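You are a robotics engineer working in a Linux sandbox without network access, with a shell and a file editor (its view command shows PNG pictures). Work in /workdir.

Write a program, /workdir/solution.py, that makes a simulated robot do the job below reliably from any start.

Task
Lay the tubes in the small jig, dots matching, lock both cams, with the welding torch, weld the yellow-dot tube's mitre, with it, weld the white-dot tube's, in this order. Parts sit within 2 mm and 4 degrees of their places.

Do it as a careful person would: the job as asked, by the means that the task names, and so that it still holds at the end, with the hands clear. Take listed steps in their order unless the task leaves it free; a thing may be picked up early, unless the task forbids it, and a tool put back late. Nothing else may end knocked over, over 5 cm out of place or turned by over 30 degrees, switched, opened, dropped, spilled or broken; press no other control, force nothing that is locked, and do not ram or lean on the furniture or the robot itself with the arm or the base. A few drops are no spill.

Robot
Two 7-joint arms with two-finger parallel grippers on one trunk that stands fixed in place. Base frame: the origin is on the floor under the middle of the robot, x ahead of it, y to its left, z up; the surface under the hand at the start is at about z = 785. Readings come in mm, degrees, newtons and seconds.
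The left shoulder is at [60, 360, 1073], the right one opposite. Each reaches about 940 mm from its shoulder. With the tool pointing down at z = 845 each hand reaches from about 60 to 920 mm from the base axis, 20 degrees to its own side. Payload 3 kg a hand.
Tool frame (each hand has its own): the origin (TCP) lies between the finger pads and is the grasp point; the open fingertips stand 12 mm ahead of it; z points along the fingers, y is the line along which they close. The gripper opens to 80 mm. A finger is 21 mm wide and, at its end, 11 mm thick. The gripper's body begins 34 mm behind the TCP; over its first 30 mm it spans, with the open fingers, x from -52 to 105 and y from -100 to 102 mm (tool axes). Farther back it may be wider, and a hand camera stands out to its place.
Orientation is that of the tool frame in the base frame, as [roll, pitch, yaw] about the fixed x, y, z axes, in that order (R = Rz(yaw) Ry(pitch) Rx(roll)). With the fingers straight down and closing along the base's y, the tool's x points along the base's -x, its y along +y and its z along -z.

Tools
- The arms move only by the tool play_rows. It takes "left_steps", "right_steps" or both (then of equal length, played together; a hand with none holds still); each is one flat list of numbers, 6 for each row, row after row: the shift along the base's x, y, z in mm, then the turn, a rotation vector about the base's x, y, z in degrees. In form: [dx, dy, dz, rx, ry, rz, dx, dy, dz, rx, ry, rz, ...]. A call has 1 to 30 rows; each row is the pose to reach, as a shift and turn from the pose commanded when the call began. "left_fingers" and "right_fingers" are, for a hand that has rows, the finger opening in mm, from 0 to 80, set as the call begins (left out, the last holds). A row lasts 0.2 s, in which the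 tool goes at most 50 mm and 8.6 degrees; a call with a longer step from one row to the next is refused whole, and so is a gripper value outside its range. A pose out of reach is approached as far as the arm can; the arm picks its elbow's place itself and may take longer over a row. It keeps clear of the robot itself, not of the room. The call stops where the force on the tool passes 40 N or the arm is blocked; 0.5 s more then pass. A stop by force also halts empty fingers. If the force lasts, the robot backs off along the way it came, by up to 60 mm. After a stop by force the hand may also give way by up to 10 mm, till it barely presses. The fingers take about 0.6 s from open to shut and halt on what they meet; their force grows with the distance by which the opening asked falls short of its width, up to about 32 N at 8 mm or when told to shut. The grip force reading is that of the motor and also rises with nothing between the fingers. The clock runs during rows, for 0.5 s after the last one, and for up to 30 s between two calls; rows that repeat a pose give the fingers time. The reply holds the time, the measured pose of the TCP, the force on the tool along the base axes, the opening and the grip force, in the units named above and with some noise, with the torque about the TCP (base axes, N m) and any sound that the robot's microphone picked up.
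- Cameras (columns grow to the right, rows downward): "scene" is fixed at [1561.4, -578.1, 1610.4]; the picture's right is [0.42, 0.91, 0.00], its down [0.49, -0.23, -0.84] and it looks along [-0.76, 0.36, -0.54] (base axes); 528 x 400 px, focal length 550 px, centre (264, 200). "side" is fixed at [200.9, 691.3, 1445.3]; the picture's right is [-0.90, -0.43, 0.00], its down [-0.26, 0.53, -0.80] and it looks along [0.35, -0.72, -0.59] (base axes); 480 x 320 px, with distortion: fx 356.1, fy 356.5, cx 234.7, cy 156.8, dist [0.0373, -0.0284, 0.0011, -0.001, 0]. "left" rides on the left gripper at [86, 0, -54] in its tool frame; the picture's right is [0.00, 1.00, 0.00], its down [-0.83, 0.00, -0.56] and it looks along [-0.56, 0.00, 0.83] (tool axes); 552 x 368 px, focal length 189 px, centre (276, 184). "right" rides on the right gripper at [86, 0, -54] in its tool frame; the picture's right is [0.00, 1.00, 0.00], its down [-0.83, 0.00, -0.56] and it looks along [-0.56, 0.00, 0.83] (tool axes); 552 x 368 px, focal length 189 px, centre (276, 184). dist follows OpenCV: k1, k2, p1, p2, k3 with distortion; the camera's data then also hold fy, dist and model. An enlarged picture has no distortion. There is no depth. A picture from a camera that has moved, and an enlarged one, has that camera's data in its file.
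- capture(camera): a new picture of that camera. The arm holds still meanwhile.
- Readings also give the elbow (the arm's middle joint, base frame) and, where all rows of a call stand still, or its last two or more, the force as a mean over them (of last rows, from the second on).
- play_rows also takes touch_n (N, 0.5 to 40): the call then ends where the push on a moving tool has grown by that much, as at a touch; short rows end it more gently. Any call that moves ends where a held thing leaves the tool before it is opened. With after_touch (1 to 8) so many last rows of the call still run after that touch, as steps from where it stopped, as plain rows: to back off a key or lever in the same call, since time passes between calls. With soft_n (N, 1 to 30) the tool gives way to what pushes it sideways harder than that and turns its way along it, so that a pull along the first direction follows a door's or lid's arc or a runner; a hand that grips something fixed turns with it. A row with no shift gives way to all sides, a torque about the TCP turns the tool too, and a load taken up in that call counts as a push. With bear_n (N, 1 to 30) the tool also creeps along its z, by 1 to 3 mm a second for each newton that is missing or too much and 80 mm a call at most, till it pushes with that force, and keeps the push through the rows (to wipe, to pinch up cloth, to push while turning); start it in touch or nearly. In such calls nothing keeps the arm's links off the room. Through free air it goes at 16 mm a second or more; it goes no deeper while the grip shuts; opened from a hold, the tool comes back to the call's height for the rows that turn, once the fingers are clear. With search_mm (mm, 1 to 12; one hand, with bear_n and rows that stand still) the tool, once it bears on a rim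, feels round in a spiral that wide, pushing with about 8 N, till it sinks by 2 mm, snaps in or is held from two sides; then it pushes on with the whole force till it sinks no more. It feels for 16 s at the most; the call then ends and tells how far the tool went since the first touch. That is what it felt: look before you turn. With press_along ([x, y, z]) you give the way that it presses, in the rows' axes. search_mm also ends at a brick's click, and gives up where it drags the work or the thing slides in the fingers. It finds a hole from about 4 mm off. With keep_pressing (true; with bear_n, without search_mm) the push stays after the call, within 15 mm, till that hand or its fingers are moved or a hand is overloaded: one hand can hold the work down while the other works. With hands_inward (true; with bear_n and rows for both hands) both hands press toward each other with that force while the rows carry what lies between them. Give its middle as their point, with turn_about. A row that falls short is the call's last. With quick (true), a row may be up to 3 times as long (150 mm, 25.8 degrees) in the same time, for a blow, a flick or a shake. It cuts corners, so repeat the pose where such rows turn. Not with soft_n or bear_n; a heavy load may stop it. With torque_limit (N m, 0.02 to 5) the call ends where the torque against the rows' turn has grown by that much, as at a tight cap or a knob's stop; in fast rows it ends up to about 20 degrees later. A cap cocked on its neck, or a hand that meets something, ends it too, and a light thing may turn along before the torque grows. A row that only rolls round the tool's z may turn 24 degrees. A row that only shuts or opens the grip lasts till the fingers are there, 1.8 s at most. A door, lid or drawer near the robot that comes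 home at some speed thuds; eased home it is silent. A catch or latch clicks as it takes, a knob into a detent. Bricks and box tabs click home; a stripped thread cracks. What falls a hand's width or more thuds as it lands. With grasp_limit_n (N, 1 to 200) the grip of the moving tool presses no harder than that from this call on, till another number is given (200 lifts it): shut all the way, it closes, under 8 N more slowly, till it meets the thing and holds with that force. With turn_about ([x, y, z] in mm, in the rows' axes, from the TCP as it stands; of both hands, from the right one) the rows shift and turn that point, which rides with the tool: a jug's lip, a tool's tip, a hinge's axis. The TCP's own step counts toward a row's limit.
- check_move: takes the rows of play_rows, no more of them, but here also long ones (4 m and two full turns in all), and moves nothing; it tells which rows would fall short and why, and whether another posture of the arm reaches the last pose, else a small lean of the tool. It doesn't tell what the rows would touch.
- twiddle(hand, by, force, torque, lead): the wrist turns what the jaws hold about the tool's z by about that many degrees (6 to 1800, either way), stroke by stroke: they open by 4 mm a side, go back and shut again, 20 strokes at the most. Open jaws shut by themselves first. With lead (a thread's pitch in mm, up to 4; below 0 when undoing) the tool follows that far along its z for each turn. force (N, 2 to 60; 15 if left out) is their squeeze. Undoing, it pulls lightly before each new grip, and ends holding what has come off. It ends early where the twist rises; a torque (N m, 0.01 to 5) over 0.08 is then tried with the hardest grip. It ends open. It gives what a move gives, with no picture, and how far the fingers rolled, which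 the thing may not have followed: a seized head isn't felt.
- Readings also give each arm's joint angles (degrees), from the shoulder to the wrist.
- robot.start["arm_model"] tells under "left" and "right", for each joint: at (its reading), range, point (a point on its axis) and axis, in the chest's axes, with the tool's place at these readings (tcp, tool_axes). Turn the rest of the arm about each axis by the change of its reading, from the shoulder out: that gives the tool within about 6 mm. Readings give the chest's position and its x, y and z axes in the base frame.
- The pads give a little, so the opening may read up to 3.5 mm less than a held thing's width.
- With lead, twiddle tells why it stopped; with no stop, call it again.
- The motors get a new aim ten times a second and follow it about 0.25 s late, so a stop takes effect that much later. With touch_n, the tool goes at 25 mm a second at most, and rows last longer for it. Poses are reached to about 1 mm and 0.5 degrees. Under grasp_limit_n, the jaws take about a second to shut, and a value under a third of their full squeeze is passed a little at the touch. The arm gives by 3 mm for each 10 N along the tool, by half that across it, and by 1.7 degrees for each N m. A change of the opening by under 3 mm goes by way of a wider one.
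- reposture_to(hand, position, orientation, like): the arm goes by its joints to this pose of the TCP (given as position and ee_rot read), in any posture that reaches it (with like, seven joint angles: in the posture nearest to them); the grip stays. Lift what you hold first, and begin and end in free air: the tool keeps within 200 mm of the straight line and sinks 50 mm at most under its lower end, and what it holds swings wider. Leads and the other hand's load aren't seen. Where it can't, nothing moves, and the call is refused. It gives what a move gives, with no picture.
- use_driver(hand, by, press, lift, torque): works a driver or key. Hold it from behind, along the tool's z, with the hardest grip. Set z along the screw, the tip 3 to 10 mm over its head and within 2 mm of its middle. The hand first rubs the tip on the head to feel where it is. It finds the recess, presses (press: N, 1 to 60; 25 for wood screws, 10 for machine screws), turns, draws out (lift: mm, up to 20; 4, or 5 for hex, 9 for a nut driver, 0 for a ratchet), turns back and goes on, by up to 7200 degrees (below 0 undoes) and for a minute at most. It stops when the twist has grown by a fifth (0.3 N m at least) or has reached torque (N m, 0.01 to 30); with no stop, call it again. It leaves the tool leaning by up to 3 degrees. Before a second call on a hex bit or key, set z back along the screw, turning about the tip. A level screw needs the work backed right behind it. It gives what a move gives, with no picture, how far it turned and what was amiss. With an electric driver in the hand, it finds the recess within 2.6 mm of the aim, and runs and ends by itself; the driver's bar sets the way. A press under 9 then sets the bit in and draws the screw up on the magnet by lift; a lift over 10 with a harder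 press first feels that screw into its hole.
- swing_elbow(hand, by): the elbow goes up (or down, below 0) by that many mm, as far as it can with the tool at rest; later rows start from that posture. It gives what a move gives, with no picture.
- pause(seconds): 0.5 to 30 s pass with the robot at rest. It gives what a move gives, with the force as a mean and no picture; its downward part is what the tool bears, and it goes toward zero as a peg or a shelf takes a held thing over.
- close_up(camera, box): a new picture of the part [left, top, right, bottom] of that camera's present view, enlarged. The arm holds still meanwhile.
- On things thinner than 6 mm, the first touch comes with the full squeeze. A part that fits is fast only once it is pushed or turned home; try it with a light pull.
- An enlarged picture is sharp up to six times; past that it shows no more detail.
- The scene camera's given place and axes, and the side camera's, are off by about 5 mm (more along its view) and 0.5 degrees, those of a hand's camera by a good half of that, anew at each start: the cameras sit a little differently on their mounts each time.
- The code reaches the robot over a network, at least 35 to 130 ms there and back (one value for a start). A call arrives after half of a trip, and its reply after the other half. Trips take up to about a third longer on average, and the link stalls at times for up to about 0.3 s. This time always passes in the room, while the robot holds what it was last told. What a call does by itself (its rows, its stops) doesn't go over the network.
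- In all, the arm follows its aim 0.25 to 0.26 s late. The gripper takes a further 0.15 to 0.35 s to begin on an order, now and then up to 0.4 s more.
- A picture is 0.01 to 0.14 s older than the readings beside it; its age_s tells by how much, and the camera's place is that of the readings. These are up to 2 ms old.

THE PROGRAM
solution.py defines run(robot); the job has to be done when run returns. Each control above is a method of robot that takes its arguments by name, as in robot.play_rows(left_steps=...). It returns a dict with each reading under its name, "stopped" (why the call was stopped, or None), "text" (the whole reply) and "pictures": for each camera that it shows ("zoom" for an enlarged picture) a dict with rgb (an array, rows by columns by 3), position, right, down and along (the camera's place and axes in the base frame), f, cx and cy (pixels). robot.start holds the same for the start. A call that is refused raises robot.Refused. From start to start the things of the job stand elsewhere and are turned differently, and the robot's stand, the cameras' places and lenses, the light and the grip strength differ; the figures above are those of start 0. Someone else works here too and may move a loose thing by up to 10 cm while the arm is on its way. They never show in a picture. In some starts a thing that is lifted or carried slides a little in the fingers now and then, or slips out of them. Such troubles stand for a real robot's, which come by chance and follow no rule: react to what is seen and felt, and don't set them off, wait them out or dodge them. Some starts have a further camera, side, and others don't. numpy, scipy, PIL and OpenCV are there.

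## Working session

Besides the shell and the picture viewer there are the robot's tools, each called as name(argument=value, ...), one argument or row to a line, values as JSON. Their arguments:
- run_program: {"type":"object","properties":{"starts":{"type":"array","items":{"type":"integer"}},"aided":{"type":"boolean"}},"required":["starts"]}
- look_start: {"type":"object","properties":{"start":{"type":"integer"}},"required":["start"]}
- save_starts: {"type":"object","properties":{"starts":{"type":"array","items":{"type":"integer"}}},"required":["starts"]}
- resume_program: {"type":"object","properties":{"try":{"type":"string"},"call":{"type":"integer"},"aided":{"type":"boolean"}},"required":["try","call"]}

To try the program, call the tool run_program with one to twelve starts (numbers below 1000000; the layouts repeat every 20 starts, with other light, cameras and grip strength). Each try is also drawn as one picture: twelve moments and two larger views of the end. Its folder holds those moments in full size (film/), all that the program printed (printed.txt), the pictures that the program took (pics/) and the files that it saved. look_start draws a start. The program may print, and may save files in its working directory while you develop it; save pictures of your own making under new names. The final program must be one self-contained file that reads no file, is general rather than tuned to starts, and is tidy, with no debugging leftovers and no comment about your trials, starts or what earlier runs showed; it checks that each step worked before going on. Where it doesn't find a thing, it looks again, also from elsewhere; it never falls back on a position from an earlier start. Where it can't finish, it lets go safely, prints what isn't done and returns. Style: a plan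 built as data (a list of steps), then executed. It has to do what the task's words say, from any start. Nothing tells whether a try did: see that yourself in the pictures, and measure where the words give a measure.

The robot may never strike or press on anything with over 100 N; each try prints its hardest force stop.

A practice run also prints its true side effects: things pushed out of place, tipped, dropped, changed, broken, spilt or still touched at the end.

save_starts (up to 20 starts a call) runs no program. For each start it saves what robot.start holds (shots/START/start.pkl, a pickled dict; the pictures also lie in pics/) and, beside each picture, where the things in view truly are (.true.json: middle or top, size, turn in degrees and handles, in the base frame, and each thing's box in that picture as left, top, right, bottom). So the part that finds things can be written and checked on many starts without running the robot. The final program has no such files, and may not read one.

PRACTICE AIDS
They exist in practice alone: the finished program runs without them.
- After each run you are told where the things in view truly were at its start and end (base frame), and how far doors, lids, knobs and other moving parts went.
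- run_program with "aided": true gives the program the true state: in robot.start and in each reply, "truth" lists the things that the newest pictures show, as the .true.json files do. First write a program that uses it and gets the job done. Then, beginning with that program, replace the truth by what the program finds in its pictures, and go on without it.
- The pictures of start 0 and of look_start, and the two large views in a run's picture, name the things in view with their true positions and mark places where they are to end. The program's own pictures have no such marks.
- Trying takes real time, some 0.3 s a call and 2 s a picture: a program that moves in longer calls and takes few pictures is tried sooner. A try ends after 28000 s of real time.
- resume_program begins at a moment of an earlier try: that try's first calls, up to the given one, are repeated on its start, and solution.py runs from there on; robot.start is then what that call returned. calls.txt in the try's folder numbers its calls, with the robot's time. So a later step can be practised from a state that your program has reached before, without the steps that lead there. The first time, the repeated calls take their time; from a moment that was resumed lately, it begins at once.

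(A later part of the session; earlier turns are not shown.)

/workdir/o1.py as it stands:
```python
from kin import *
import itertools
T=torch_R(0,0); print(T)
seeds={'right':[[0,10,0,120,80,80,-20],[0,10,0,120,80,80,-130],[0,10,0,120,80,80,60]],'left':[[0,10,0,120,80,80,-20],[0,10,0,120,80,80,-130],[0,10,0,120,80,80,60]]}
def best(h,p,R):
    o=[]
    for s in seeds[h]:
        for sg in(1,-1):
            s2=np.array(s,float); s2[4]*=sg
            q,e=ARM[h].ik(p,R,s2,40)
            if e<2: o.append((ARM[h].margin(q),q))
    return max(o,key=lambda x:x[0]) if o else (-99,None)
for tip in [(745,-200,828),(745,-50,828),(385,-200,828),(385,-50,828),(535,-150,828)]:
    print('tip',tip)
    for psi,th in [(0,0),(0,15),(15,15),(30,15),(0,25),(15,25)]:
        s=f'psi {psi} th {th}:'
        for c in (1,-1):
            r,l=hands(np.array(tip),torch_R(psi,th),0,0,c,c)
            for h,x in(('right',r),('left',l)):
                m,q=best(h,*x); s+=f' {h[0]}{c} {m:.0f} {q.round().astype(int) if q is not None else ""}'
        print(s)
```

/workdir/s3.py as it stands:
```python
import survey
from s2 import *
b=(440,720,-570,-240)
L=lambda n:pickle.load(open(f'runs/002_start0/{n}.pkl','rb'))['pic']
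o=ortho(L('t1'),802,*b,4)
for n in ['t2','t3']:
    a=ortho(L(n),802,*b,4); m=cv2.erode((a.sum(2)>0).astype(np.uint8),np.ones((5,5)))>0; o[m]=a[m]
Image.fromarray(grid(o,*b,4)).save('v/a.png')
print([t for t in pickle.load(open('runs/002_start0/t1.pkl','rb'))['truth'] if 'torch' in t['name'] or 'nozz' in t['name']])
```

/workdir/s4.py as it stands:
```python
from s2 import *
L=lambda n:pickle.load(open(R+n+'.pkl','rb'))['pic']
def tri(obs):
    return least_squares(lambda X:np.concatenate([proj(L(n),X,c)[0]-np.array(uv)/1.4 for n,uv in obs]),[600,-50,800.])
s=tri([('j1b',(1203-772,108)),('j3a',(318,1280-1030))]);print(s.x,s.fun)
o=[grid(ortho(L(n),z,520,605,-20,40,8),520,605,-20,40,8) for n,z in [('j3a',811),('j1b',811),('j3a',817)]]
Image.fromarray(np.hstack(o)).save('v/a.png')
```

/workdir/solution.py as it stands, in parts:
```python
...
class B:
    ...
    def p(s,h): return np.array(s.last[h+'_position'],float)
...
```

```bash
cd /workdir; cat e4.py; echo ------; cat e6.py; echo -----; cat kin.py; echo ----; cat survey.py; echo; cat mont.py; nproc; free -g
```

```text
def tt(b,tag):
    T=b.snap('right','tmp')
    G,R=torch_truth(T)
    Rh=b.R('right'); loc=Rh.T@R
    print(tag,'tip',G+R@TIP,'tip in hand',Rh.T@(G+R@TIP-b.p('right')),'t in hand',loc[:,1],'F',b.F('right'),'M tool',Rh.T@b.M('right'),'FL',b.F('left'))
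    return G,R
def zoom(b,h,X,name,half=46):
    R=b.R(h); c=b.p(h)+R@[86,0,-54]; d=X-c
    al=R@[-0.559,0,0.829]; dn=R@[-0.829,0,-0.559]; rt=R[:,1]
    u=276+189.3*d@rt/(d@al); v=184+189.3*d@dn/(d@al)
    return b.snap(h,name,[int(u-half),int(v-half*2/3),int(u+half),int(v+half*2/3)])
def run(robot):
    b=B(robot); h='right'
    T=b.snap('right','tmp')
    c=(np.array(T['white cam lever']['pivot'])+T['yellow cam lever']['pivot'])/2
    O=np.array([round(c[0]/5)*5,c[1]-147.5,795])
    G,RT=torch_truth(T); print(G,RT)
    a=RT[:,0]; yaw=np.degrees(np.arctan2(a[1],a[0])); R0=Rz(yaw)@DOWN
    g=G+8*a; g[2]=802
    b.go(h,g+[0,0,100],R0,fing=60); b.go(h,g,R0,v=15,hold=1)
    b.go(h,fing=0,hold=4); tt(b,'gripped')
    b.go(h,g+[0,0,150],v=25); G,RT=tt(b,'lifted')
    def aim(tip,Rw,G,RT,**kw):
        D=Rw@RT.T
        return b.go(h,tip+D@(b.p(h)-G-RT@TIP),D@b.R(h),**kw)
    Rw=torch_R(10,12)
    b.go(h,g+[0,0,300],Rw@RT.T@R0,v=20,w=5); G,RT=tt(b,'turned'); print(b.q(h))
    def thumb():
        Rr=b.R(h); k=np.radians(10)
        x=Rr@[np.cos(k),-np.sin(k),0]; z=-Rr[:,2]; RL=np.c_[x,np.cross(z,x),z]
        return b.p(h)+Rr@[22,-30,2]+RL@[8,-35+3,0],RL
    for th in (25,0,12):
        aim(O+[0,0,70],torch_R(10,th),G,RT,v=20,w=4); G,RT=tt(b,'theta %d'%th); print(b.last['right_finger_gap'],b.last['right_grip_force'])
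    for name,sx in [('yellow',-1),('white',1)]:
        A=O+[80*sx,-12.5,25+5]; E=O+[55*sx,12.5,25+5]; u=(E-A)/np.linalg.norm(E-A); n=np.cross([0,0,1],u)
        aim(A+[0,0,30],Rw,G,RT,v=20,w=4); G,RT=tt(b,'over')
        aim(A+1.2*u,RT,G,RT,v=8,hold=1); G,RT=tt(b,'at'); print('want',A,b.q(h)); b.snap(h,'r0_'+name)
        tiph=b.R(h).T@(G+RT@TIP-b.p(h))
        pl,RL=thumb()
        b.go('left',pl-RL[:,2]*150,RL,fing=70); print('left',b.q('left'))
        b.go('left',pl-RL[:,2]*50,RL); b.go('left',pl,RL,v=10,hold=1); b.go('left',pl-RL[:,1]*5.5,RL,v=3,hold=1); print('left',b.q('left'),RL.T@(b.p('left')-pl))
        G,RT=tt(b,'ready'); b.snap(h,'r1_'+name); print('by hand',b.p(h)+b.R(h)@tiph-A)
        tiph=b.R(h).T@(G+RT@TIP-b.p(h))
        for s0,s1,w0,w1 in [(1.2,17.7,1,0),(17.7,34.2,0,1)]:
            if s0<5:
                e=A+u*s0+[0.5,0,0]-(b.p(h)+b.R(h)@tiph); print('corr',e)
                rows=[float(x) for x in np.r_[e,0,0,0]]*2; b.play(left_steps=rows,right_steps=rows); print('by hand',b.p(h)+b.R(h)@tiph-A-u*s0)
            N=int(round((s1-s0)/1.0)); ss=np.r_[[0]*(1+w0),np.arange(1,N+1)*(s1-s0)/N,[s1-s0]*(1+w1)]
            pl,RL=thumb(); x0=-RL[:,1]@(b.p('left')-pl); print('x0',x0)
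            xs=np.r_[[10.2-x0]*(len(ss)-1),4.5-x0]
            b.play(left_steps=[float(x) for a,w in zip(ss,xs) for x in np.r_[u*a-RL[:,1]*w,0,0,0]],right_steps=[float(x) for a in ss for x in np.r_[u*a,0,0,0]])
            print('by hand',b.p(h)+b.R(h)@tiph-A-u*s1)
            G,RT=tt(b,'after'); print('want',A+s1*u)
        b.snap(h,'r2_'+name)
        b.go('left',b.p('left')+RL[:,1]*6,v=6); b.go('left',b.p('left')-RL[:,2]*150,v=20)
        b.go(h,b.p(h)+[0,0,30],v=10); G,RT=tt(b,'up')
    b.go('left',[500,300,1050],DOWN,fing=80)
    b.go(h,g+[0,0,300],v=20); b.go(h,g+[0,0,150],R0,v=20,w=5); b.go(h,g+[0,0,30],R0,v=20); tt(b,'back'); b.go(h,g,R0,v=5,touch_n=8)
    b.go(h,fing=60,hold=2); b.go(h,g+[0,0,150]); tt(b,'left it')
    for name,sx in [('y',-1),('w',1)]:
        X=O+[67.5*sx,0,25]
        look(b,h,X,150,0,10); zoom(b,h,X,'top_'+name)
------
def tt(b,tag,pic=True):
    T=b.snap('right','tmp')
    if pic: T.update(b.snap('scene',tag)); T.update(b.snap('side',tag+'s'))
    G,R=torch_truth(T)
    Rh=b.R('right'); loc=Rh.T@R
    print(tag,'tip',G+R@TIP,'tip in hand',Rh.T@(G+R@TIP-b.p('right')),'F',b.F('right'),'M tool',Rh.T@b.M('right'),'FL',b.F('left'))
    return G,R
def run(robot):
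    b=B(robot); h='right'
    T=truth(robot.start)
    c=(np.array(T['white cam lever']['pivot'])+T['yellow cam lever']['pivot'])/2
    O=np.array([round(c[0]/5)*5,c[1]-147.5,795]); print(O)
    b.go('left',[450,480,1100])
    look(b,h,O+[-30,-300,0],330,0,25); T.update(b.snap(h,'look'))
    G,RT=torch_truth(T)
    a=RT[:,0]; yaw=np.degrees(np.arctan2(a[1],a[0])); R0=Rz(yaw)@DOWN
    g=G+8*a; g[2]=802
    b.go(h,g+[0,0,100],R0,fing=60); b.go(h,g,R0,v=15,hold=1)
    b.go(h,fing=0,hold=4); print(b.last['right_grip_force'])
    def ori(psi,e,roll):
        return Rz(psi)@Ry(-e)@Rx(roll)@DOWN
    def aim(tip,Rw,G,RT,**kw):
        D=Rw@RT.T
        return b.go(h,tip+D@(b.p(h)-G-RT@TIP),D@b.R(h),**kw)
    b.go(h,g+[0,0,50],ori(yaw,5,0),v=15); tt(b,'a1',0)
    b.go(h,g+[0,0,130],ori(yaw,10,0),v=15); tt(b,'a2',0)
    b.go(h,g+[0,0,200],ori(yaw,14,40),v=15,w=5); tt(b,'a3',0)
    b.go(h,g+[0,0,250],ori(yaw-5,22,80),v=15,w=5); tt(b,'c0')
    b.go(h,g+[0,0,320],ori(15,52,90),v=15,w=5); G,RT=tt(b,'c1')
    Rw=torch_R(15,12)
    for k,(name,sx) in enumerate([('yellow',-1),('white',1)]):
        A=O+[80*sx,-12.5,25+5]
        aim(A+[0,0,60],Rw,G,RT,v=20,w=4); G,RT=tt(b,'over',0)
        aim(A,Rw,G,RT,v=8,hold=1); G,RT=tt(b,'c%d'%(2+3*k)); print('want',A,b.q(h))
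        look(b,'left',A+[0,0,10],210,-90,60); b.snap('left','tipw_'+name); tt(b,'c%d'%(3+3*k))
        b.go('left',b.p('left')+[0,150,0])
        a,t,m=RT.T; k10=np.radians(10); x=-a*np.cos(k10)+t*np.sin(k10); RL=np.c_[x,np.cross(m,x),m]
        pl=G+RT@[-14,30,0]+RL@[8,-32,0]
        b.go('left',pl-RL[:,2]*200,RL,fing=70); print('left',b.q('left')); tt(b,'pre',0)
        b.go('left',pl-RL[:,2]*50,RL,v=20); tt(b,'near',0); b.go('left',pl,RL,v=10,hold=1); print('left',b.q('left'),RL.T@(b.p('left')-pl))
        G,RT=tt(b,'c%d'%(4+3*k)); b.snap('left','thumb_'+name)
        b.go('left',b.p('left')-RL[:,2]*200,v=20)
        b.go(h,b.p(h)+[0,0,30],v=10); G,RT=tt(b,'up',0)
-----
import numpy as np,pickle
from scipy.spatial.transform import Rotation as Rot
from lib1 import Rx,Ry,Rz,Rv,rv,DOWN
S=pickle.load(open('shots/0/start.pkl','rb'))
class Arm:
    def __init__(s,m,chest):
        s.at=np.array(m['at']); s.rng=np.array(m['range']); s.pt=np.array(m['point'])+chest
        s.ax=np.array(m['axis']); s.ax/=np.linalg.norm(s.ax,axis=1)[:,None]
        s.tcp=np.array(m['tcp'])+chest; s.R0=np.array(m['tool_axes']).T
        s.K=np.array([np.cross(np.eye(3),a) for a in s.ax]); s.K2=s.K@s.K
    def fk(s,q):
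        R=np.eye(3); t=np.zeros(3); P=[];A=[]
        d=np.radians(q-s.at)
        E=np.eye(3)+np.sin(d)[:,None,None]*s.K+(1-np.cos(d))[:,None,None]*s.K2
        for i in range(7):
            P.append(R@s.pt[i]+t);A.append(R@s.ax[i])
            t=t+R@(s.pt[i]-E[i]@s.pt[i]); R=R@E[i]
        return R@s.tcp+t,R@s.R0,np.array(P),np.array(A)
    def ik(s,p,R,q,it=60,gain=0.3):
        q=np.array(q,float); mid=s.rng.mean(1); half=(s.rng[:,1]-s.rng[:,0])/2
        for k in range(it):
            p1,R1,P,A=s.fk(q)
            e=np.r_[(p-p1)/300,np.radians(rv(R@R1.T))]
            J=np.vstack([np.cross(A,p1-P).T/300,A.T])
            Ji=J.T@np.linalg.inv(J@J.T+1e-3*np.eye(6))
            n=np.linalg.norm(e)
            if n>.3: e*=.3/n
            z=-gain*((q-mid)/half)**5*(k<it-8)
            q=np.clip(q+np.degrees(Ji@e+(np.eye(7)-Ji@J)@z),s.rng[:,0],s.rng[:,1])
        p1,R1,P,A=s.fk(q)
        return q,np.linalg.norm(p-p1)+3*np.linalg.norm(rv(R@R1.T))
    def margin(s,q): return np.min(np.minimum(q-s.rng[:,0],s.rng[:,1]-q)-[0,0,0,25,0,0,0])
ARM={h:Arm(S['arm_model'][h],np.array(S['chest position'])) for h in('left','right')}
def torch_R(psi,theta,phi=0):
    # columns: a (back along the handle), t (trigger side), m
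    e=np.radians(40+theta)
    a=np.array([np.cos(e),0,np.sin(e)]); t=np.array([np.sin(e),0,-np.cos(e)])
    return Rz(psi)@Rx(phi)@np.c_[a,t,np.cross(t,a)]
TIP=np.array([-251.8,75.9,0])
def hands(tip,T,sR,sL,cR=1,cL=1,aR=8):
    a,t,m=T.T; G=tip-T@TIP
    def fr(z,c,s):
        z=z*np.cos(np.radians(s))+a*np.sin(np.radians(s))
        y=t*np.sign(np.dot(np.cross(t,z),-a*c)); return np.c_[np.cross(y,z),y,z]
    return (G+aR*a,fr(-m,cR,sR)),(G-27*a+5*t,fr(m,cL,sL))
----
import pickle,numpy as np,cv2
from scipy.optimize import least_squares
from scipy.spatial.transform import Rotation as Rot
R='runs/003_start0/'
pics=[pickle.load(open(R+f'j{k}.pkl','rb'))['pic'] for k in range(8)]
def axes(P): return np.array([P['right'],P['down'],P['along']]).T
def corr(P,c):
    A=axes(P); return P['position']+A@c[:3], A@Rot.from_rotvec(c[3:6],degrees=True).as_matrix()
def proj(P,X,c):
    o,A=corr(P,c); q=(np.atleast_2d(X)-o)@A
    return q[:,:2]/q[:,2:]*P['f']*(1+c[6])+[P['cx'],P['cy']]
dots=np.array([[615,-158,796],[615,-135,796],[524,-70,796],[547.5,-61,796],[706,-70,796],[682.5,-61,796.]])
def blob(P,uv,kind):
    im=P['rgb'].astype(float)
    ch=[im[...,0]-im[...,1],im[...,1]-im[...,2],im.min(2)][kind]
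    u,v=np.round(uv).astype(int); r=22
    y0,x0=max(0,v-r),max(0,u-r)
    w=ch[y0:v+r,x0:u+r]; w=cv2.resize(w,None,fx=4,fy=4,interpolation=cv2.INTER_CUBIC)
    th=(np.median(w)+np.percentile(w,97))/2
    n,l,st,ce=cv2.connectedComponentsWithStats((w>th).astype(np.uint8))
    ce=(ce+.5)/4+[x0,y0]
    i=min([k for k in range(1,n) if st[k,4]>800],key=lambda k:np.linalg.norm(ce[k]-uv))
    return ce[i]
c=np.zeros(7)
obs=np.array([[blob(P,proj(P,d,c)[0],i//2) for i,d in enumerate(dots)] for P in pics])
def res(x):
    return np.concatenate([(proj(P,x[7:].reshape(6,3),x[:7])-o).ravel() for P,o in zip(pics,obs)])
s=least_squares(res,np.r_[c,dots.ravel()],loss='soft_l1')
c=s.x[:7]
if __name__=='__main__':
    np.set_printoptions(precision=2,suppress=True)
    print(c,c[6]*100);print(s.x[7:].reshape(6,3));print(np.sqrt((s.fun.reshape(8,12)**2).mean(1)))
def ortho(P,z,x0,x1,y0,y1,k=4):
    xs,ys=np.meshgrid(np.arange(x0,x1,1/k),np.arange(y0,y1,1/k),indexing='ij')
    uv=proj(P,np.c_[xs.ravel(),ys.ravel(),np.full(xs.size,z)],c).reshape(*xs.shape,2).astype(np.float32)-.5
    return cv2.remap(P['rgb'],uv[...,0],uv[...,1],cv2.INTER_CUBIC)

import sys
from PIL import Image
out=sys.argv[1]; cols=int(sys.argv[2]); sc=float(sys.argv[3]); fs=sys.argv[4:]
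ims=[Image.open(f).convert('RGB') for f in fs]
ims=[im.resize((int(im.width*sc),int(im.height*sc)),Image.LANCZOS) for im in ims]
w=max(i.width for i in ims);h=max(i.height for i in ims)
M=Image.new('RGB',(w*cols,h*((len(ims)+cols-1)//cols)))
for i,im in enumerate(ims): M.paste(im,((i%cols)*w,(i//cols)*h))
M.save(out)
2
               total        used        free      shared  buff/cache   available
Mem:               3           0           3           0           0           3
Swap:              0           0           0
```

View /workdir/start0/pics/000_scene.png

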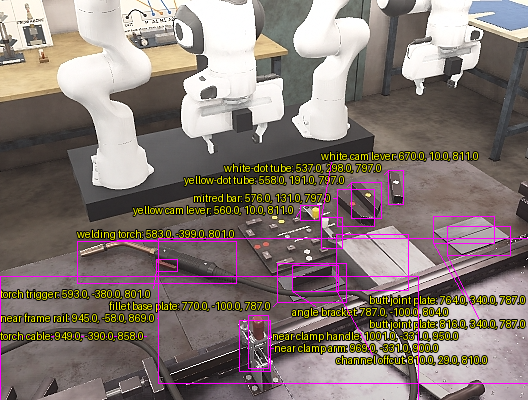

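```bash
cd /workdir; ls shots/0 shots/0/pics; cat shots/0/pics/*scene*.true.json | head -c 5000; python3 mont.py v/m.png 4 0.6 $(for i in 0 1 2 3 4 5 7 10 12 13 14 19; do ls shots/$i/pics/*left.png; done)
```

```text
shots/0:
pics
start.pkl

shots/0/pics:
000_left.json
000_left.png
000_left.true.json
000_right.json
000_right.png
000_right.true.json
000_scene.json
000_scene.png
000_scene.true.json
000_side.json
000_side.png
000_side.true.json
{"time_s": 0.0, "things": [{"name": "mitred bar", "centre": [576.0, 131.0, 797.0], "size": [25.0, 160.0, 25.0], "yaw": 91.0, "tilt": 0, "foot_top_z": [785.0, 810.0], "box": [337, 189, 374, 226]}, {"name": "yellow-dot tube", "centre": [558.0, 191.0, 797.0], "size": [140.0, 25.0, 25.0], "yaw": -5.0, "tilt": 0, "foot_top_z": [785.0, 810.0], "box": [351, 182, 381, 218]}, {"name": "white-dot tube", "centre": [537.0, 298.0, 797.0], "size": [140.0, 25.0, 25.0], "yaw": 149.0, "tilt": 0, "foot_top_z": [785.0, 810.0], "box": [388, 170, 403, 204]}, {"name": "welding torch", "centre": [583.0, -399.0, 801.0], "size": [247.0, 37.0, 299.0], "yaw": -1.0, "tilt": 93, "foot_top_z": [768.0, 834.0], "handles": [[611.0, -333.0, 804.0]], "box": [77, 241, 236, 283]}, {"name": "torch trigger", "centre": [593.0, -380.0, 801.0], "handles": [[607.0, -375.0, 801.0]], "moves": "turns", "axis": [0.05, -0.06, 1.0], "pivot": [573.0, -389.0, 802.0], "now": -0.0, "shut_open": [0.0, 8.0], "box": [156, 259, 177, 271]}, {"name": "angle bracket", "centre": [787.0, -100.0, 804.0], "size": [100.0, 30.0, 30.0], "yaw": -90.0, "tilt": 0, "foot_top_z": [789.0, 819.0], "box": [292, 265, 338, 291]}, {"name": "butt joint plate", "centre": [764.0, 340.0, 787.0], "size": [150.0, 50.0, 4.0], "yaw": -90.0, "tilt": 0, "foot_top_z": [785.0, 789.0], "box": [433, 216, 494, 243]}, {"name":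 "fillet base plate", "centre": [770.0, -100.0, 787.0], "size": [130.0, 80.0, 4.0], "yaw": -90.0, "tilt": 0, "foot_top_z": [785.0, 789.0], "box": [277, 263, 346, 302]}, {"name": "white cam lever", "centre": [670.0, 10.0, 811.0], "handles": [[638.0, 10.0, 830.0]], "moves": "turns", "axis": [0.0, 0.0, 1.0], "pivot": [683.0, 10.0, 796.0], "now": 90.0, "shut_open": [0.0, 90.0], "box": [321, 217, 342, 248]}, {"name": "yellow cam lever", "centre": [560.0, 10.0, 811.0], "handles": [[593.0, 10.0, 830.0]], "moves": "turns", "axis": [0.0, 0.0, -1.0], "pivot": [548.0, 10.0, 796.0], "now": 90.0, "shut_open": [0.0, 90.0], "box": [300, 205, 319, 220]}, {"name": "butt joint plate", "centre": [816.0, 340.0, 787.0], "size": [150.0, 50.0, 4.0], "yaw": -90.0, "tilt": 0, "foot_top_z": [785.0, 789.0], "box": [447, 226, 510, 255]}, {"name": "near clamp arm", "centre": [969.0, -331.0, 900.0], "moves": "turns", "axis": [0.0, 1.0, 0.0], "pivot": [1023.0, -331.0, 902.0], "now": 1.3, "shut_open": [0.0, 85.0], "box": [239, 320, 270, 371]}, {"name": "near clamp handle", "centre": [1001.0, -331.0, 950.0], "handles": [[1001.0, -331.0, 965.0]], "moves": "turns", "axis": [0.0, 1.0, 0.0], "pivot": [1001.0, -331.0, 890.0], "now": -0.0, "shut_open": [0.0, 60.0], "box": [248, 315, 268, 368]}, {"name": "near frame rail", "centre": [945.0, -58.0, 869.0], "size": [860.0, 20.0, 15.0], "yaw": -90.0, "tilt": 0, "foot_top_z": [862.0, 877.0], "box": [158, 238, 528, 383]}, {"name": "channel offcut", "centre": [810.0, 29.0, 810.0], "size": [74.0, 170.0, 50.0], "yaw": -90.0, "tilt": 0, "foot_top_z": [785.0, 835.0], "box": [336, 234, 408, 290]}, {"name": "torch cable", "centre": [949.0, -390.0, 858.0], "corners": [[1217.0, -261.0, 856.0], [974.0, -82.0, 887.0], [749.0, -702.0, 849.0], [775.0, -922.0, 840.0]], "top_z":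 888.0, "box": [0, 276, 418, 400]}]}
```

View /workdir/v/m.png

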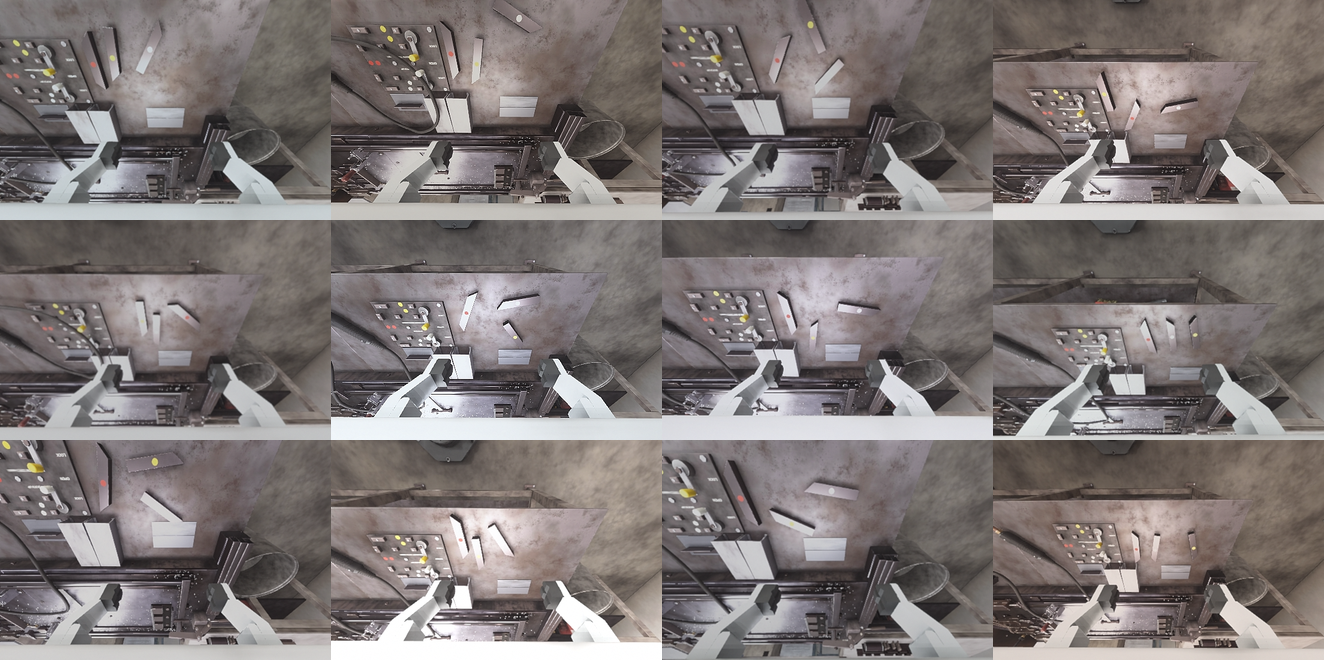

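```bash
cd /workdir; df -h . | tail -1; du -sh runs; ls runs/019_start4 runs/019_start4/pics | head -80; cat runs/019_start4/pics/$(ls runs/019_start4/pics | grep json | head -1); head -20 runs/019_start4/calls.txt | cut -c1-200; python3 mont.py v/m.png 3 0.8 runs/014_start5/tip_*.png runs/019_start4/look.png runs/019_start4/tipw_white.png
```

```text
/dev/vda        252G  2.1G   80G   3% /
467M	runs
runs/019_start4:
c0.pkl
c0.png
c0s.pkl
c0s.png
c1.pkl
c1.png
c1s.pkl
c1s.png
c2.pkl
c2.png
c2s.pkl
c2s.png
c3.pkl
c3.png
c3s.pkl
c3s.png
c4.pkl
c4.png
c4s.pkl
c4s.png
calls.txt
film
film.png
look.pkl
look.png
pics
printed.txt
solution.py
thumb_yellow.pkl
thumb_yellow.png
tipw_yellow.pkl
tipw_yellow.png
tmp.pkl
tmp.png

runs/019_start4/pics:
000_left.json
000_left.png
000_right.json
000_right.png
000_scene.json
000_scene.png
000_side.json
000_side.png
003_right.json
003_right.png
010_right.json
010_right.png
012_right.json
012_right.png
015_right.json
015_right.png
017_right.json
017_right.png
018_scene.json
018_scene.png
019_side.json
019_side.png
021_right.json
021_right.png
022_scene.json
022_scene.png
023_side.json
023_side.png
025_right.json
025_right.png
028_right.json
028_right.png
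029_scene.json
029_scene.png
030_side.json
030_side.png
032_left.json
032_left.png
033_right.json
033_right.png
034_scene.json
034_scene.png
035_side.json
{"position": [429.1, 346.4, 1154.0], "right": [0.0002, 1.0, 0.0007], "down": [0.8273, -0.0006, 0.5617], "along": [0.5617, 0.0005, -0.8273], "f": 189.3, "cx": 276.0, "cy": 184.0, "age_s": 0.045}1 1.4 s play_rows
2 4.2 s play_rows
3 4.2 s capture
4 6.9 s play_rows
5 9.1 s play_rows
6 12.0 s play_rows
7 13.4 s play_rows
8 13.4 s capture
9 15.4 s play_rows
10 15.5 s capture
11 18.1 s play_rows
12 18.1 s capture
13 21.2 s play_rows
14 21.3 s capture
15 21.5 s capture
16 21.8 s capture
17 23.9 s play_rows
18 23.9 s capture
19 24.2 s capture
20 24.4 s captureTraceback (most recent call last):
  File "/workdir/mont.py", line 4, in <module>
    ims=[Image.open(f).convert('RGB') for f in fs]
         ~~~~~~~~~~^^^
    fp = builtins.open(filename, "rb")
FileNotFoundError: [Errno 2] No such file or directory: 'runs/019_start4/tipw_white.png'
```

View /workdir/v/m.png

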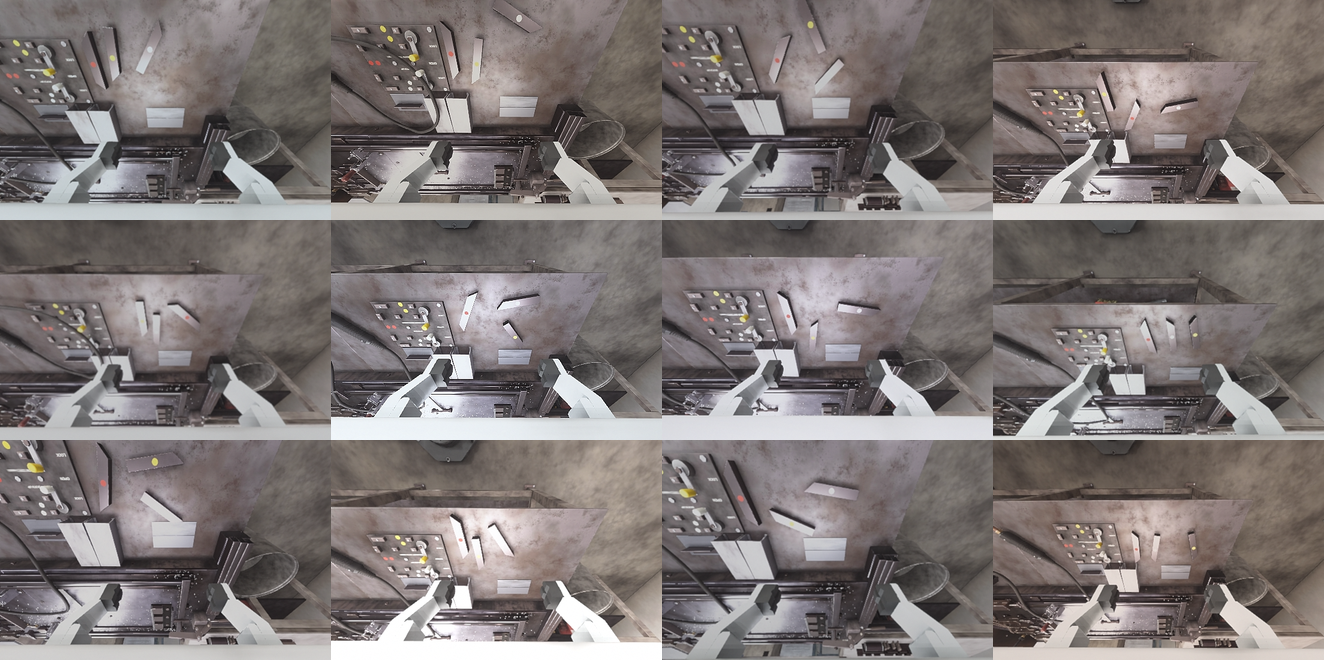

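```bash
cd /workdir; ls runs/014_start5/tip_*.png; python3 mont.py v/m.png 3 0.8 runs/014_start5/tip_*.png runs/019_start4/look.png runs/019_start4/tipw_yellow.png
```

```text
runs/014_start5/tip_white0.png
runs/014_start5/tip_white1.png
runs/014_start5/tip_yellow0.png
runs/014_start5/tip_yellow1.png
```

View /workdir/v/m.png

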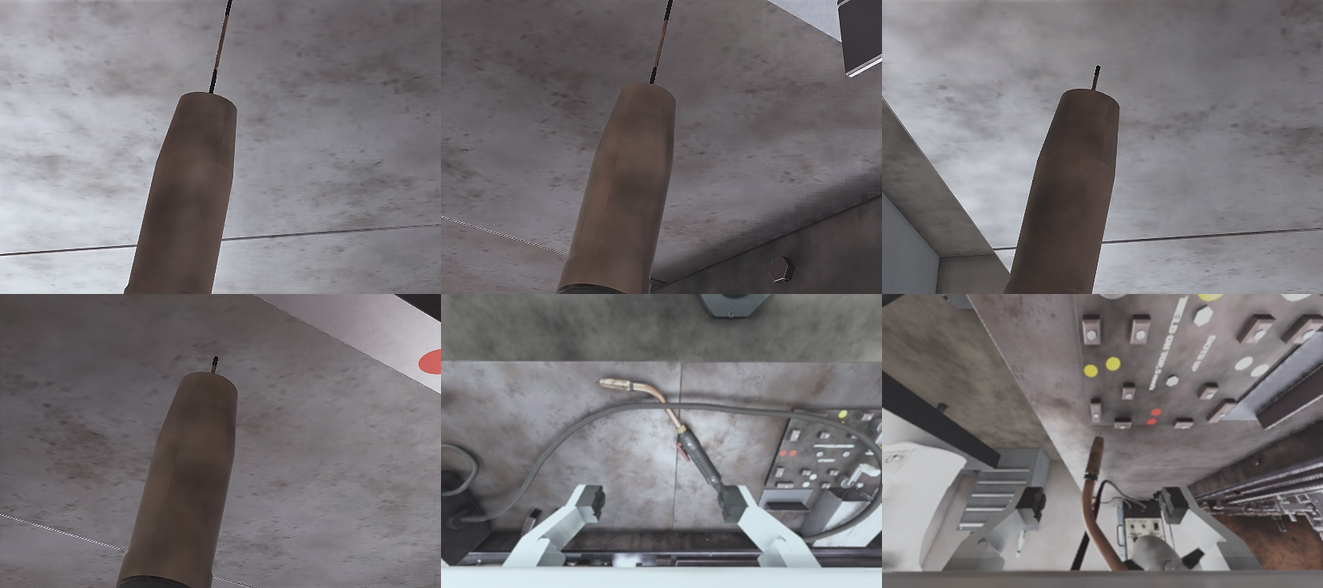

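```bash
mkdir -p /workdir/src /workdir/old; cd /workdir; mv e2.py e3.py e5.py lib0.py o1.py s2.py s3.py s4.py tab.py old/ 2>/dev/null
cat > src/a_core.py <<'EOF'
import cv2
import numpy as np
from scipy.optimize import least_squares
from scipy.spatial.transform import Rotation


# ---------------------------------------------------------------- geometry

def rotation(x=0.0, y=0.0, z=0.0):
    """Matrix of a rotation vector given in degrees."""
    return Rotation.from_rotvec([x, y, z], degrees=True).as_matrix()


def rotation_vector(matrix):
    return Rotation.from_matrix(matrix).as_rotvec(degrees=True)


def norm(vector):
    return float(np.linalg.norm(vector))


def unit(vectors):
    vectors = np.asarray(vectors, float)
    return vectors / np.maximum(np.linalg.norm(vectors, axis=-1, keepdims=True), 1e-9)


def wrap(angle):
    return (angle + 180.0) % 360.0 - 180.0


def bearing(vector):
    return float(np.degrees(np.arctan2(vector[1], vector[0])))


class Pose:
    """A rigid frame; `pose @ other` chains frames or maps points."""

    def __init__(self, p=(0.0, 0.0, 0.0), R=None):
        self.p = np.array(p, float)
        self.R = np.eye(3) if R is None else R

    def __matmul__(self, other):
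        if isinstance(other, Pose):
            return Pose(self.p + self.R @ other.p, self.R @ other.R)
        return np.asarray(other, float) @ self.R.T + self.p

    @property
    def inverse(self):
        return Pose(-self.R.T @ self.p, self.R.T)

    @property
    def yaw(self):
        return bearing(self.R[:, 0])

    def shifted(self, vector):
        return Pose(self.p + vector, self.R)

    def raised(self, dz):
        return self.shifted([0.0, 0.0, dz])

    def at_height(self, z):
        return self.raised(z - self.p[2])

    def gap_to(self, other):
        """Distance in mm and angle in degrees to another pose."""
        return norm(other.p - self.p), norm(rotation_vector(other.R @ self.R.T))


DOWN = np.diag([-1.0, 1.0, -1.0])
CAMERA_IN_TOOL = np.array([86.0, 0.0, -54.0])
CAMERA_PITCH = 34.0


# ---------------------------------------------------------------- pictures

class View:
    """A picture with its camera, corrected by `mount`: shift, turn and focal error."""

    def __init__(self, picture, mount=np.zeros(7)):
        self.picture = picture
        self.rgb = picture['rgb']
        stated = Pose(picture['position'], np.c_[picture['right'], picture['down'], picture['along']])
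        self.pose = stated @ Pose(mount[:3], rotation(*mount[3:6]))
        self.f = picture['f'] * (1.0 + mount[6] / 100.0)
        self.centre = np.array([picture['cx'], picture['cy']])

    def project(self, points):
        local = (np.asarray(points, float) - self.pose.p) @ self.pose.R
        return local[..., :2] / np.maximum(local[..., 2:], 1e-3) * self.f + self.centre

    def rays(self, pixels):
        flat = (np.asarray(pixels, float) - self.centre) / self.f
        return unit(np.concatenate([flat, np.ones_like(flat[..., :1])], -1) @ self.pose.R.T)

    def sample(self, image, points):
        """Values of an image of this view at 3-D points; zero outside the picture."""
        pixels = (self.project(points) - 0.5).astype(np.float32)
        grid = pixels.reshape(-1, pixels.shape[-2], 2)
        values = cv2.remap(image, grid, None, cv2.INTER_LINEAR)
        return values.reshape(pixels.shape[:-1] + image.shape[2:])
EOF
cat > d1.py <<'EOF'

import pickle
class Rig:
    def __init__(s,robot): s.r=robot; s.last=robot.start; s.log=[]
    def pose(s,h): return Pose(s.last[h+'_position'],Rotation.from_euler('xyz',s.last[h+'_ee_rot'],degrees=True).as_matrix())
    def roll(s,h,P):
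        sg=1 if h=='left' else -1
        az=bearing(P.p-[60,360*sg,0]); yaw=bearing(-P.R[:,0] if abs(P.R[2,0])<.9 else np.cross(P.R[:,1],[0,0,1]))
        return az+sg*(wrap(sg*(yaw-az)+45)-45)
    def rows(s,h,G,v=45,w=8,hold=0):
        S=s.pose(h); spin=s.roll(h,G)-s.roll(h,S)
        tilt=rotation_vector(rotation(z=-spin)@G.R@S.R.T)
        n=max(1,int(np.ceil(max(norm(G.p-S.p)/v,np.hypot(spin,norm(tilt))/w))))
        return [Pose(S.p+(G.p-S.p)*t,rotation(z=spin*t)@rotation(*(tilt*t))@S.R) for t in [min(1,(i+1)/n) for i in range(n+hold)]]
    def flat(s,h,poses):
        S=s.pose(h); return [float(x) for P in poses for x in np.r_[P.p-S.p,rotation_vector(P.R@S.R.T)]]
    def go(s,h,G,fing=None,hold=1,**kw):
        poses=s.rows(h,G,hold=hold,**kw)
        for i in range(0,len(poses),30):
            a={h+'_steps':s.flat(h,poses[i:i+30])}
            if fing is not None: a[h+'_fingers']=fing
            s.last=s.r.play_rows(**a)
            ex=[l for l in s.last['text'].split('\n') if not any(l.startswith(k) for k in('clock','left_','right_','chest','left joints','right joints','stops so'))]
            if ex: print('   !',s.last['clock'],ex)
            if s.last['stopped']: break
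        print(h,'miss',np.round(s.pose(h).gap_to(G),1),s.last[h+'_joint angles'])
    def snap(s,h,tag,pts=None):
        if pts is None: r=s.r.capture(camera=h); P=r['pictures'][h]
        else:
            c=s.pose(h)@Pose(CAMERA_IN_TOOL,rotation(y=-34)@np.array([[0,-1.,0],[1,0,0],[0,0,1]]))
            q=c.inverse@pts; uv=q[:,:2]/q[:,2:]*189.3+[276,184]
            lo=np.clip(uv.min(0),0,[552,368]); hi=np.clip(uv.max(0),0,[552,368])
            r=s.r.close_up(camera=h,box=[int(lo[0]),int(lo[1]),int(hi[0]),int(hi[1])]); P=r['pictures']['zoom']
            print(tag,lo,hi,P['rgb'].shape,P['f'],P['cx'],P['cy'])
        s.log.append(dict(tag=tag,hand=h,pic=P,truth=r.get('truth'),tool=(s.pose(h).p,s.pose(h).R)))
        return {t['name']:t for t in r.get('truth') or []}
def viewpoint(target,dist,yaw,slant,lead=15):
    R=rotation(z=yaw)@rotation(y=CAMERA_PITCH-slant-lead)@DOWN
    sight=rotation(z=yaw)@rotation(y=-slant)@[0,0,-1.]
    return Pose(np.array(target)-dist*sight-R@CAMERA_IN_TOOL,R)
def boxpts(c,hx,hy): return np.array(c)+np.array([[-hx,-hy,0],[hx,-hy,0],[-hx,hy,0],[hx,hy,0.]])
def run(robot):
    g=Rig(robot); T={t['name']:t for t in robot.start['truth']}
    c=(np.array(T['white cam lever']['pivot'])+T['yellow cam lever']['pivot'])/2
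    O=np.array([round(c[0]/5)*5,c[1]-147.5,795]); print(O)
    g.go('right',viewpoint([560,-380,800],380,0,5)); T.update(g.snap('right','r_over'))
    g.snap('right','r_overz',boxpts(O+[0,-230,0],220,220))
    g.go('right',Pose([520,-450,1100],DOWN))
    g.go('left',viewpoint([565,-60,795],400,-30,15)); g.snap('left','l_over')
    g.snap('left','l_overz',boxpts([565,-60,795],220,220))
    for k,(d,yaw,sl) in enumerate([(220,0,15),(190,-160,20),(180,-90,10),(230,-70,45)]):
        g.go('left',viewpoint(O+[0,40,0],d,yaw,sl)); g.snap('left','l_cal%d'%k)
    for k,(yaw,sl) in enumerate([(-80,8),(0,10)]):
        C=O+[-40,380,15]
        g.go('left',viewpoint(C,380,yaw,sl)); T.update(g.snap('left','l_parts%d'%k)); g.snap('left','l_partsz%d'%k,boxpts(C,210,250))
    for name in ['mitred bar','yellow-dot tube','white-dot tube']:
        for k in range(2):
            t=T[name]; yaw=t['yaw']
            if 'bar' in name: yaw=(yaw+90+135)%180-135
            P=Pose(np.r_[t['centre'][:2],809],rotation(z=yaw)@DOWN)@Pose([0 if 'bar' in name else 8,0,0])
            g.go('left',P.at_height(905),fing=38); T.update(g.snap('left','hi_'+name[0]))
            if T[name]['centre']==t['centre']: break
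        g.go('left',P.raised(32)); T.update(g.snap('left','lo_'+name[0]))
        g.go('left',P.at_height(905))
        if name[0]=='y':
            for y2 in (90,100,110,130,150):
                r=robot.check_move(left_steps=g.flat('left',g.rows('left',Pose(O+[67.5,60,76],rotation(z=y2)@DOWN),v=100,w=20)))
                print(y2,{k:v for k,v in r.items() if k not in('pictures','truth')})
    g.go('left',Pose([480,400,1080],DOWN))
    for k,(d,yaw,sl) in enumerate([(220,0,15),(190,150,20),(200,80,35)]):
        g.go('right',viewpoint(O+[0,40,0],d,yaw,sl)); g.snap('right','r_cal%d'%k)
    for k in range(2):
        G=np.array(T['welding torch']['handles'][0]); N=np.array(T['welding torch']['centre'])
        g.go('right',viewpoint(G+[-50,-50,0],260,40,0)); T.update(g.snap('right','r_torch'))
        if T['welding torch']['handles'][0]==list(G): break
    g.go('right',Pose(G+[6,5,70],rotation(z=41)@DOWN),fing=60); g.snap('right','r_torchlo')
    pickle.dump(dict(O=O,log=g.log),open('log.pkl','wb'))
EOF
cat src/a_core.py d1.py > solution.py; python3 -c "
import solution as s, numpy as np
print(s.rotation(y=-34)@np.array([[0,-1.,0],[1,0,0],[0,0,1]]))
P=s.viewpoint([0,0,0],200,0,15); print(P.p,P.R)"
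```

```text
[[ 0.         -0.82903757 -0.5591929 ]
 [ 1.          0.          0.        ]
 [ 0.         -0.5591929   0.82903757]]
[ 30.25984972   0.         133.3176498 ] [[-0.99756405  0.         -0.06975647]
 [ 0.          1.          0.        ]
 [ 0.06975647  0.         -0.99756405]]
```

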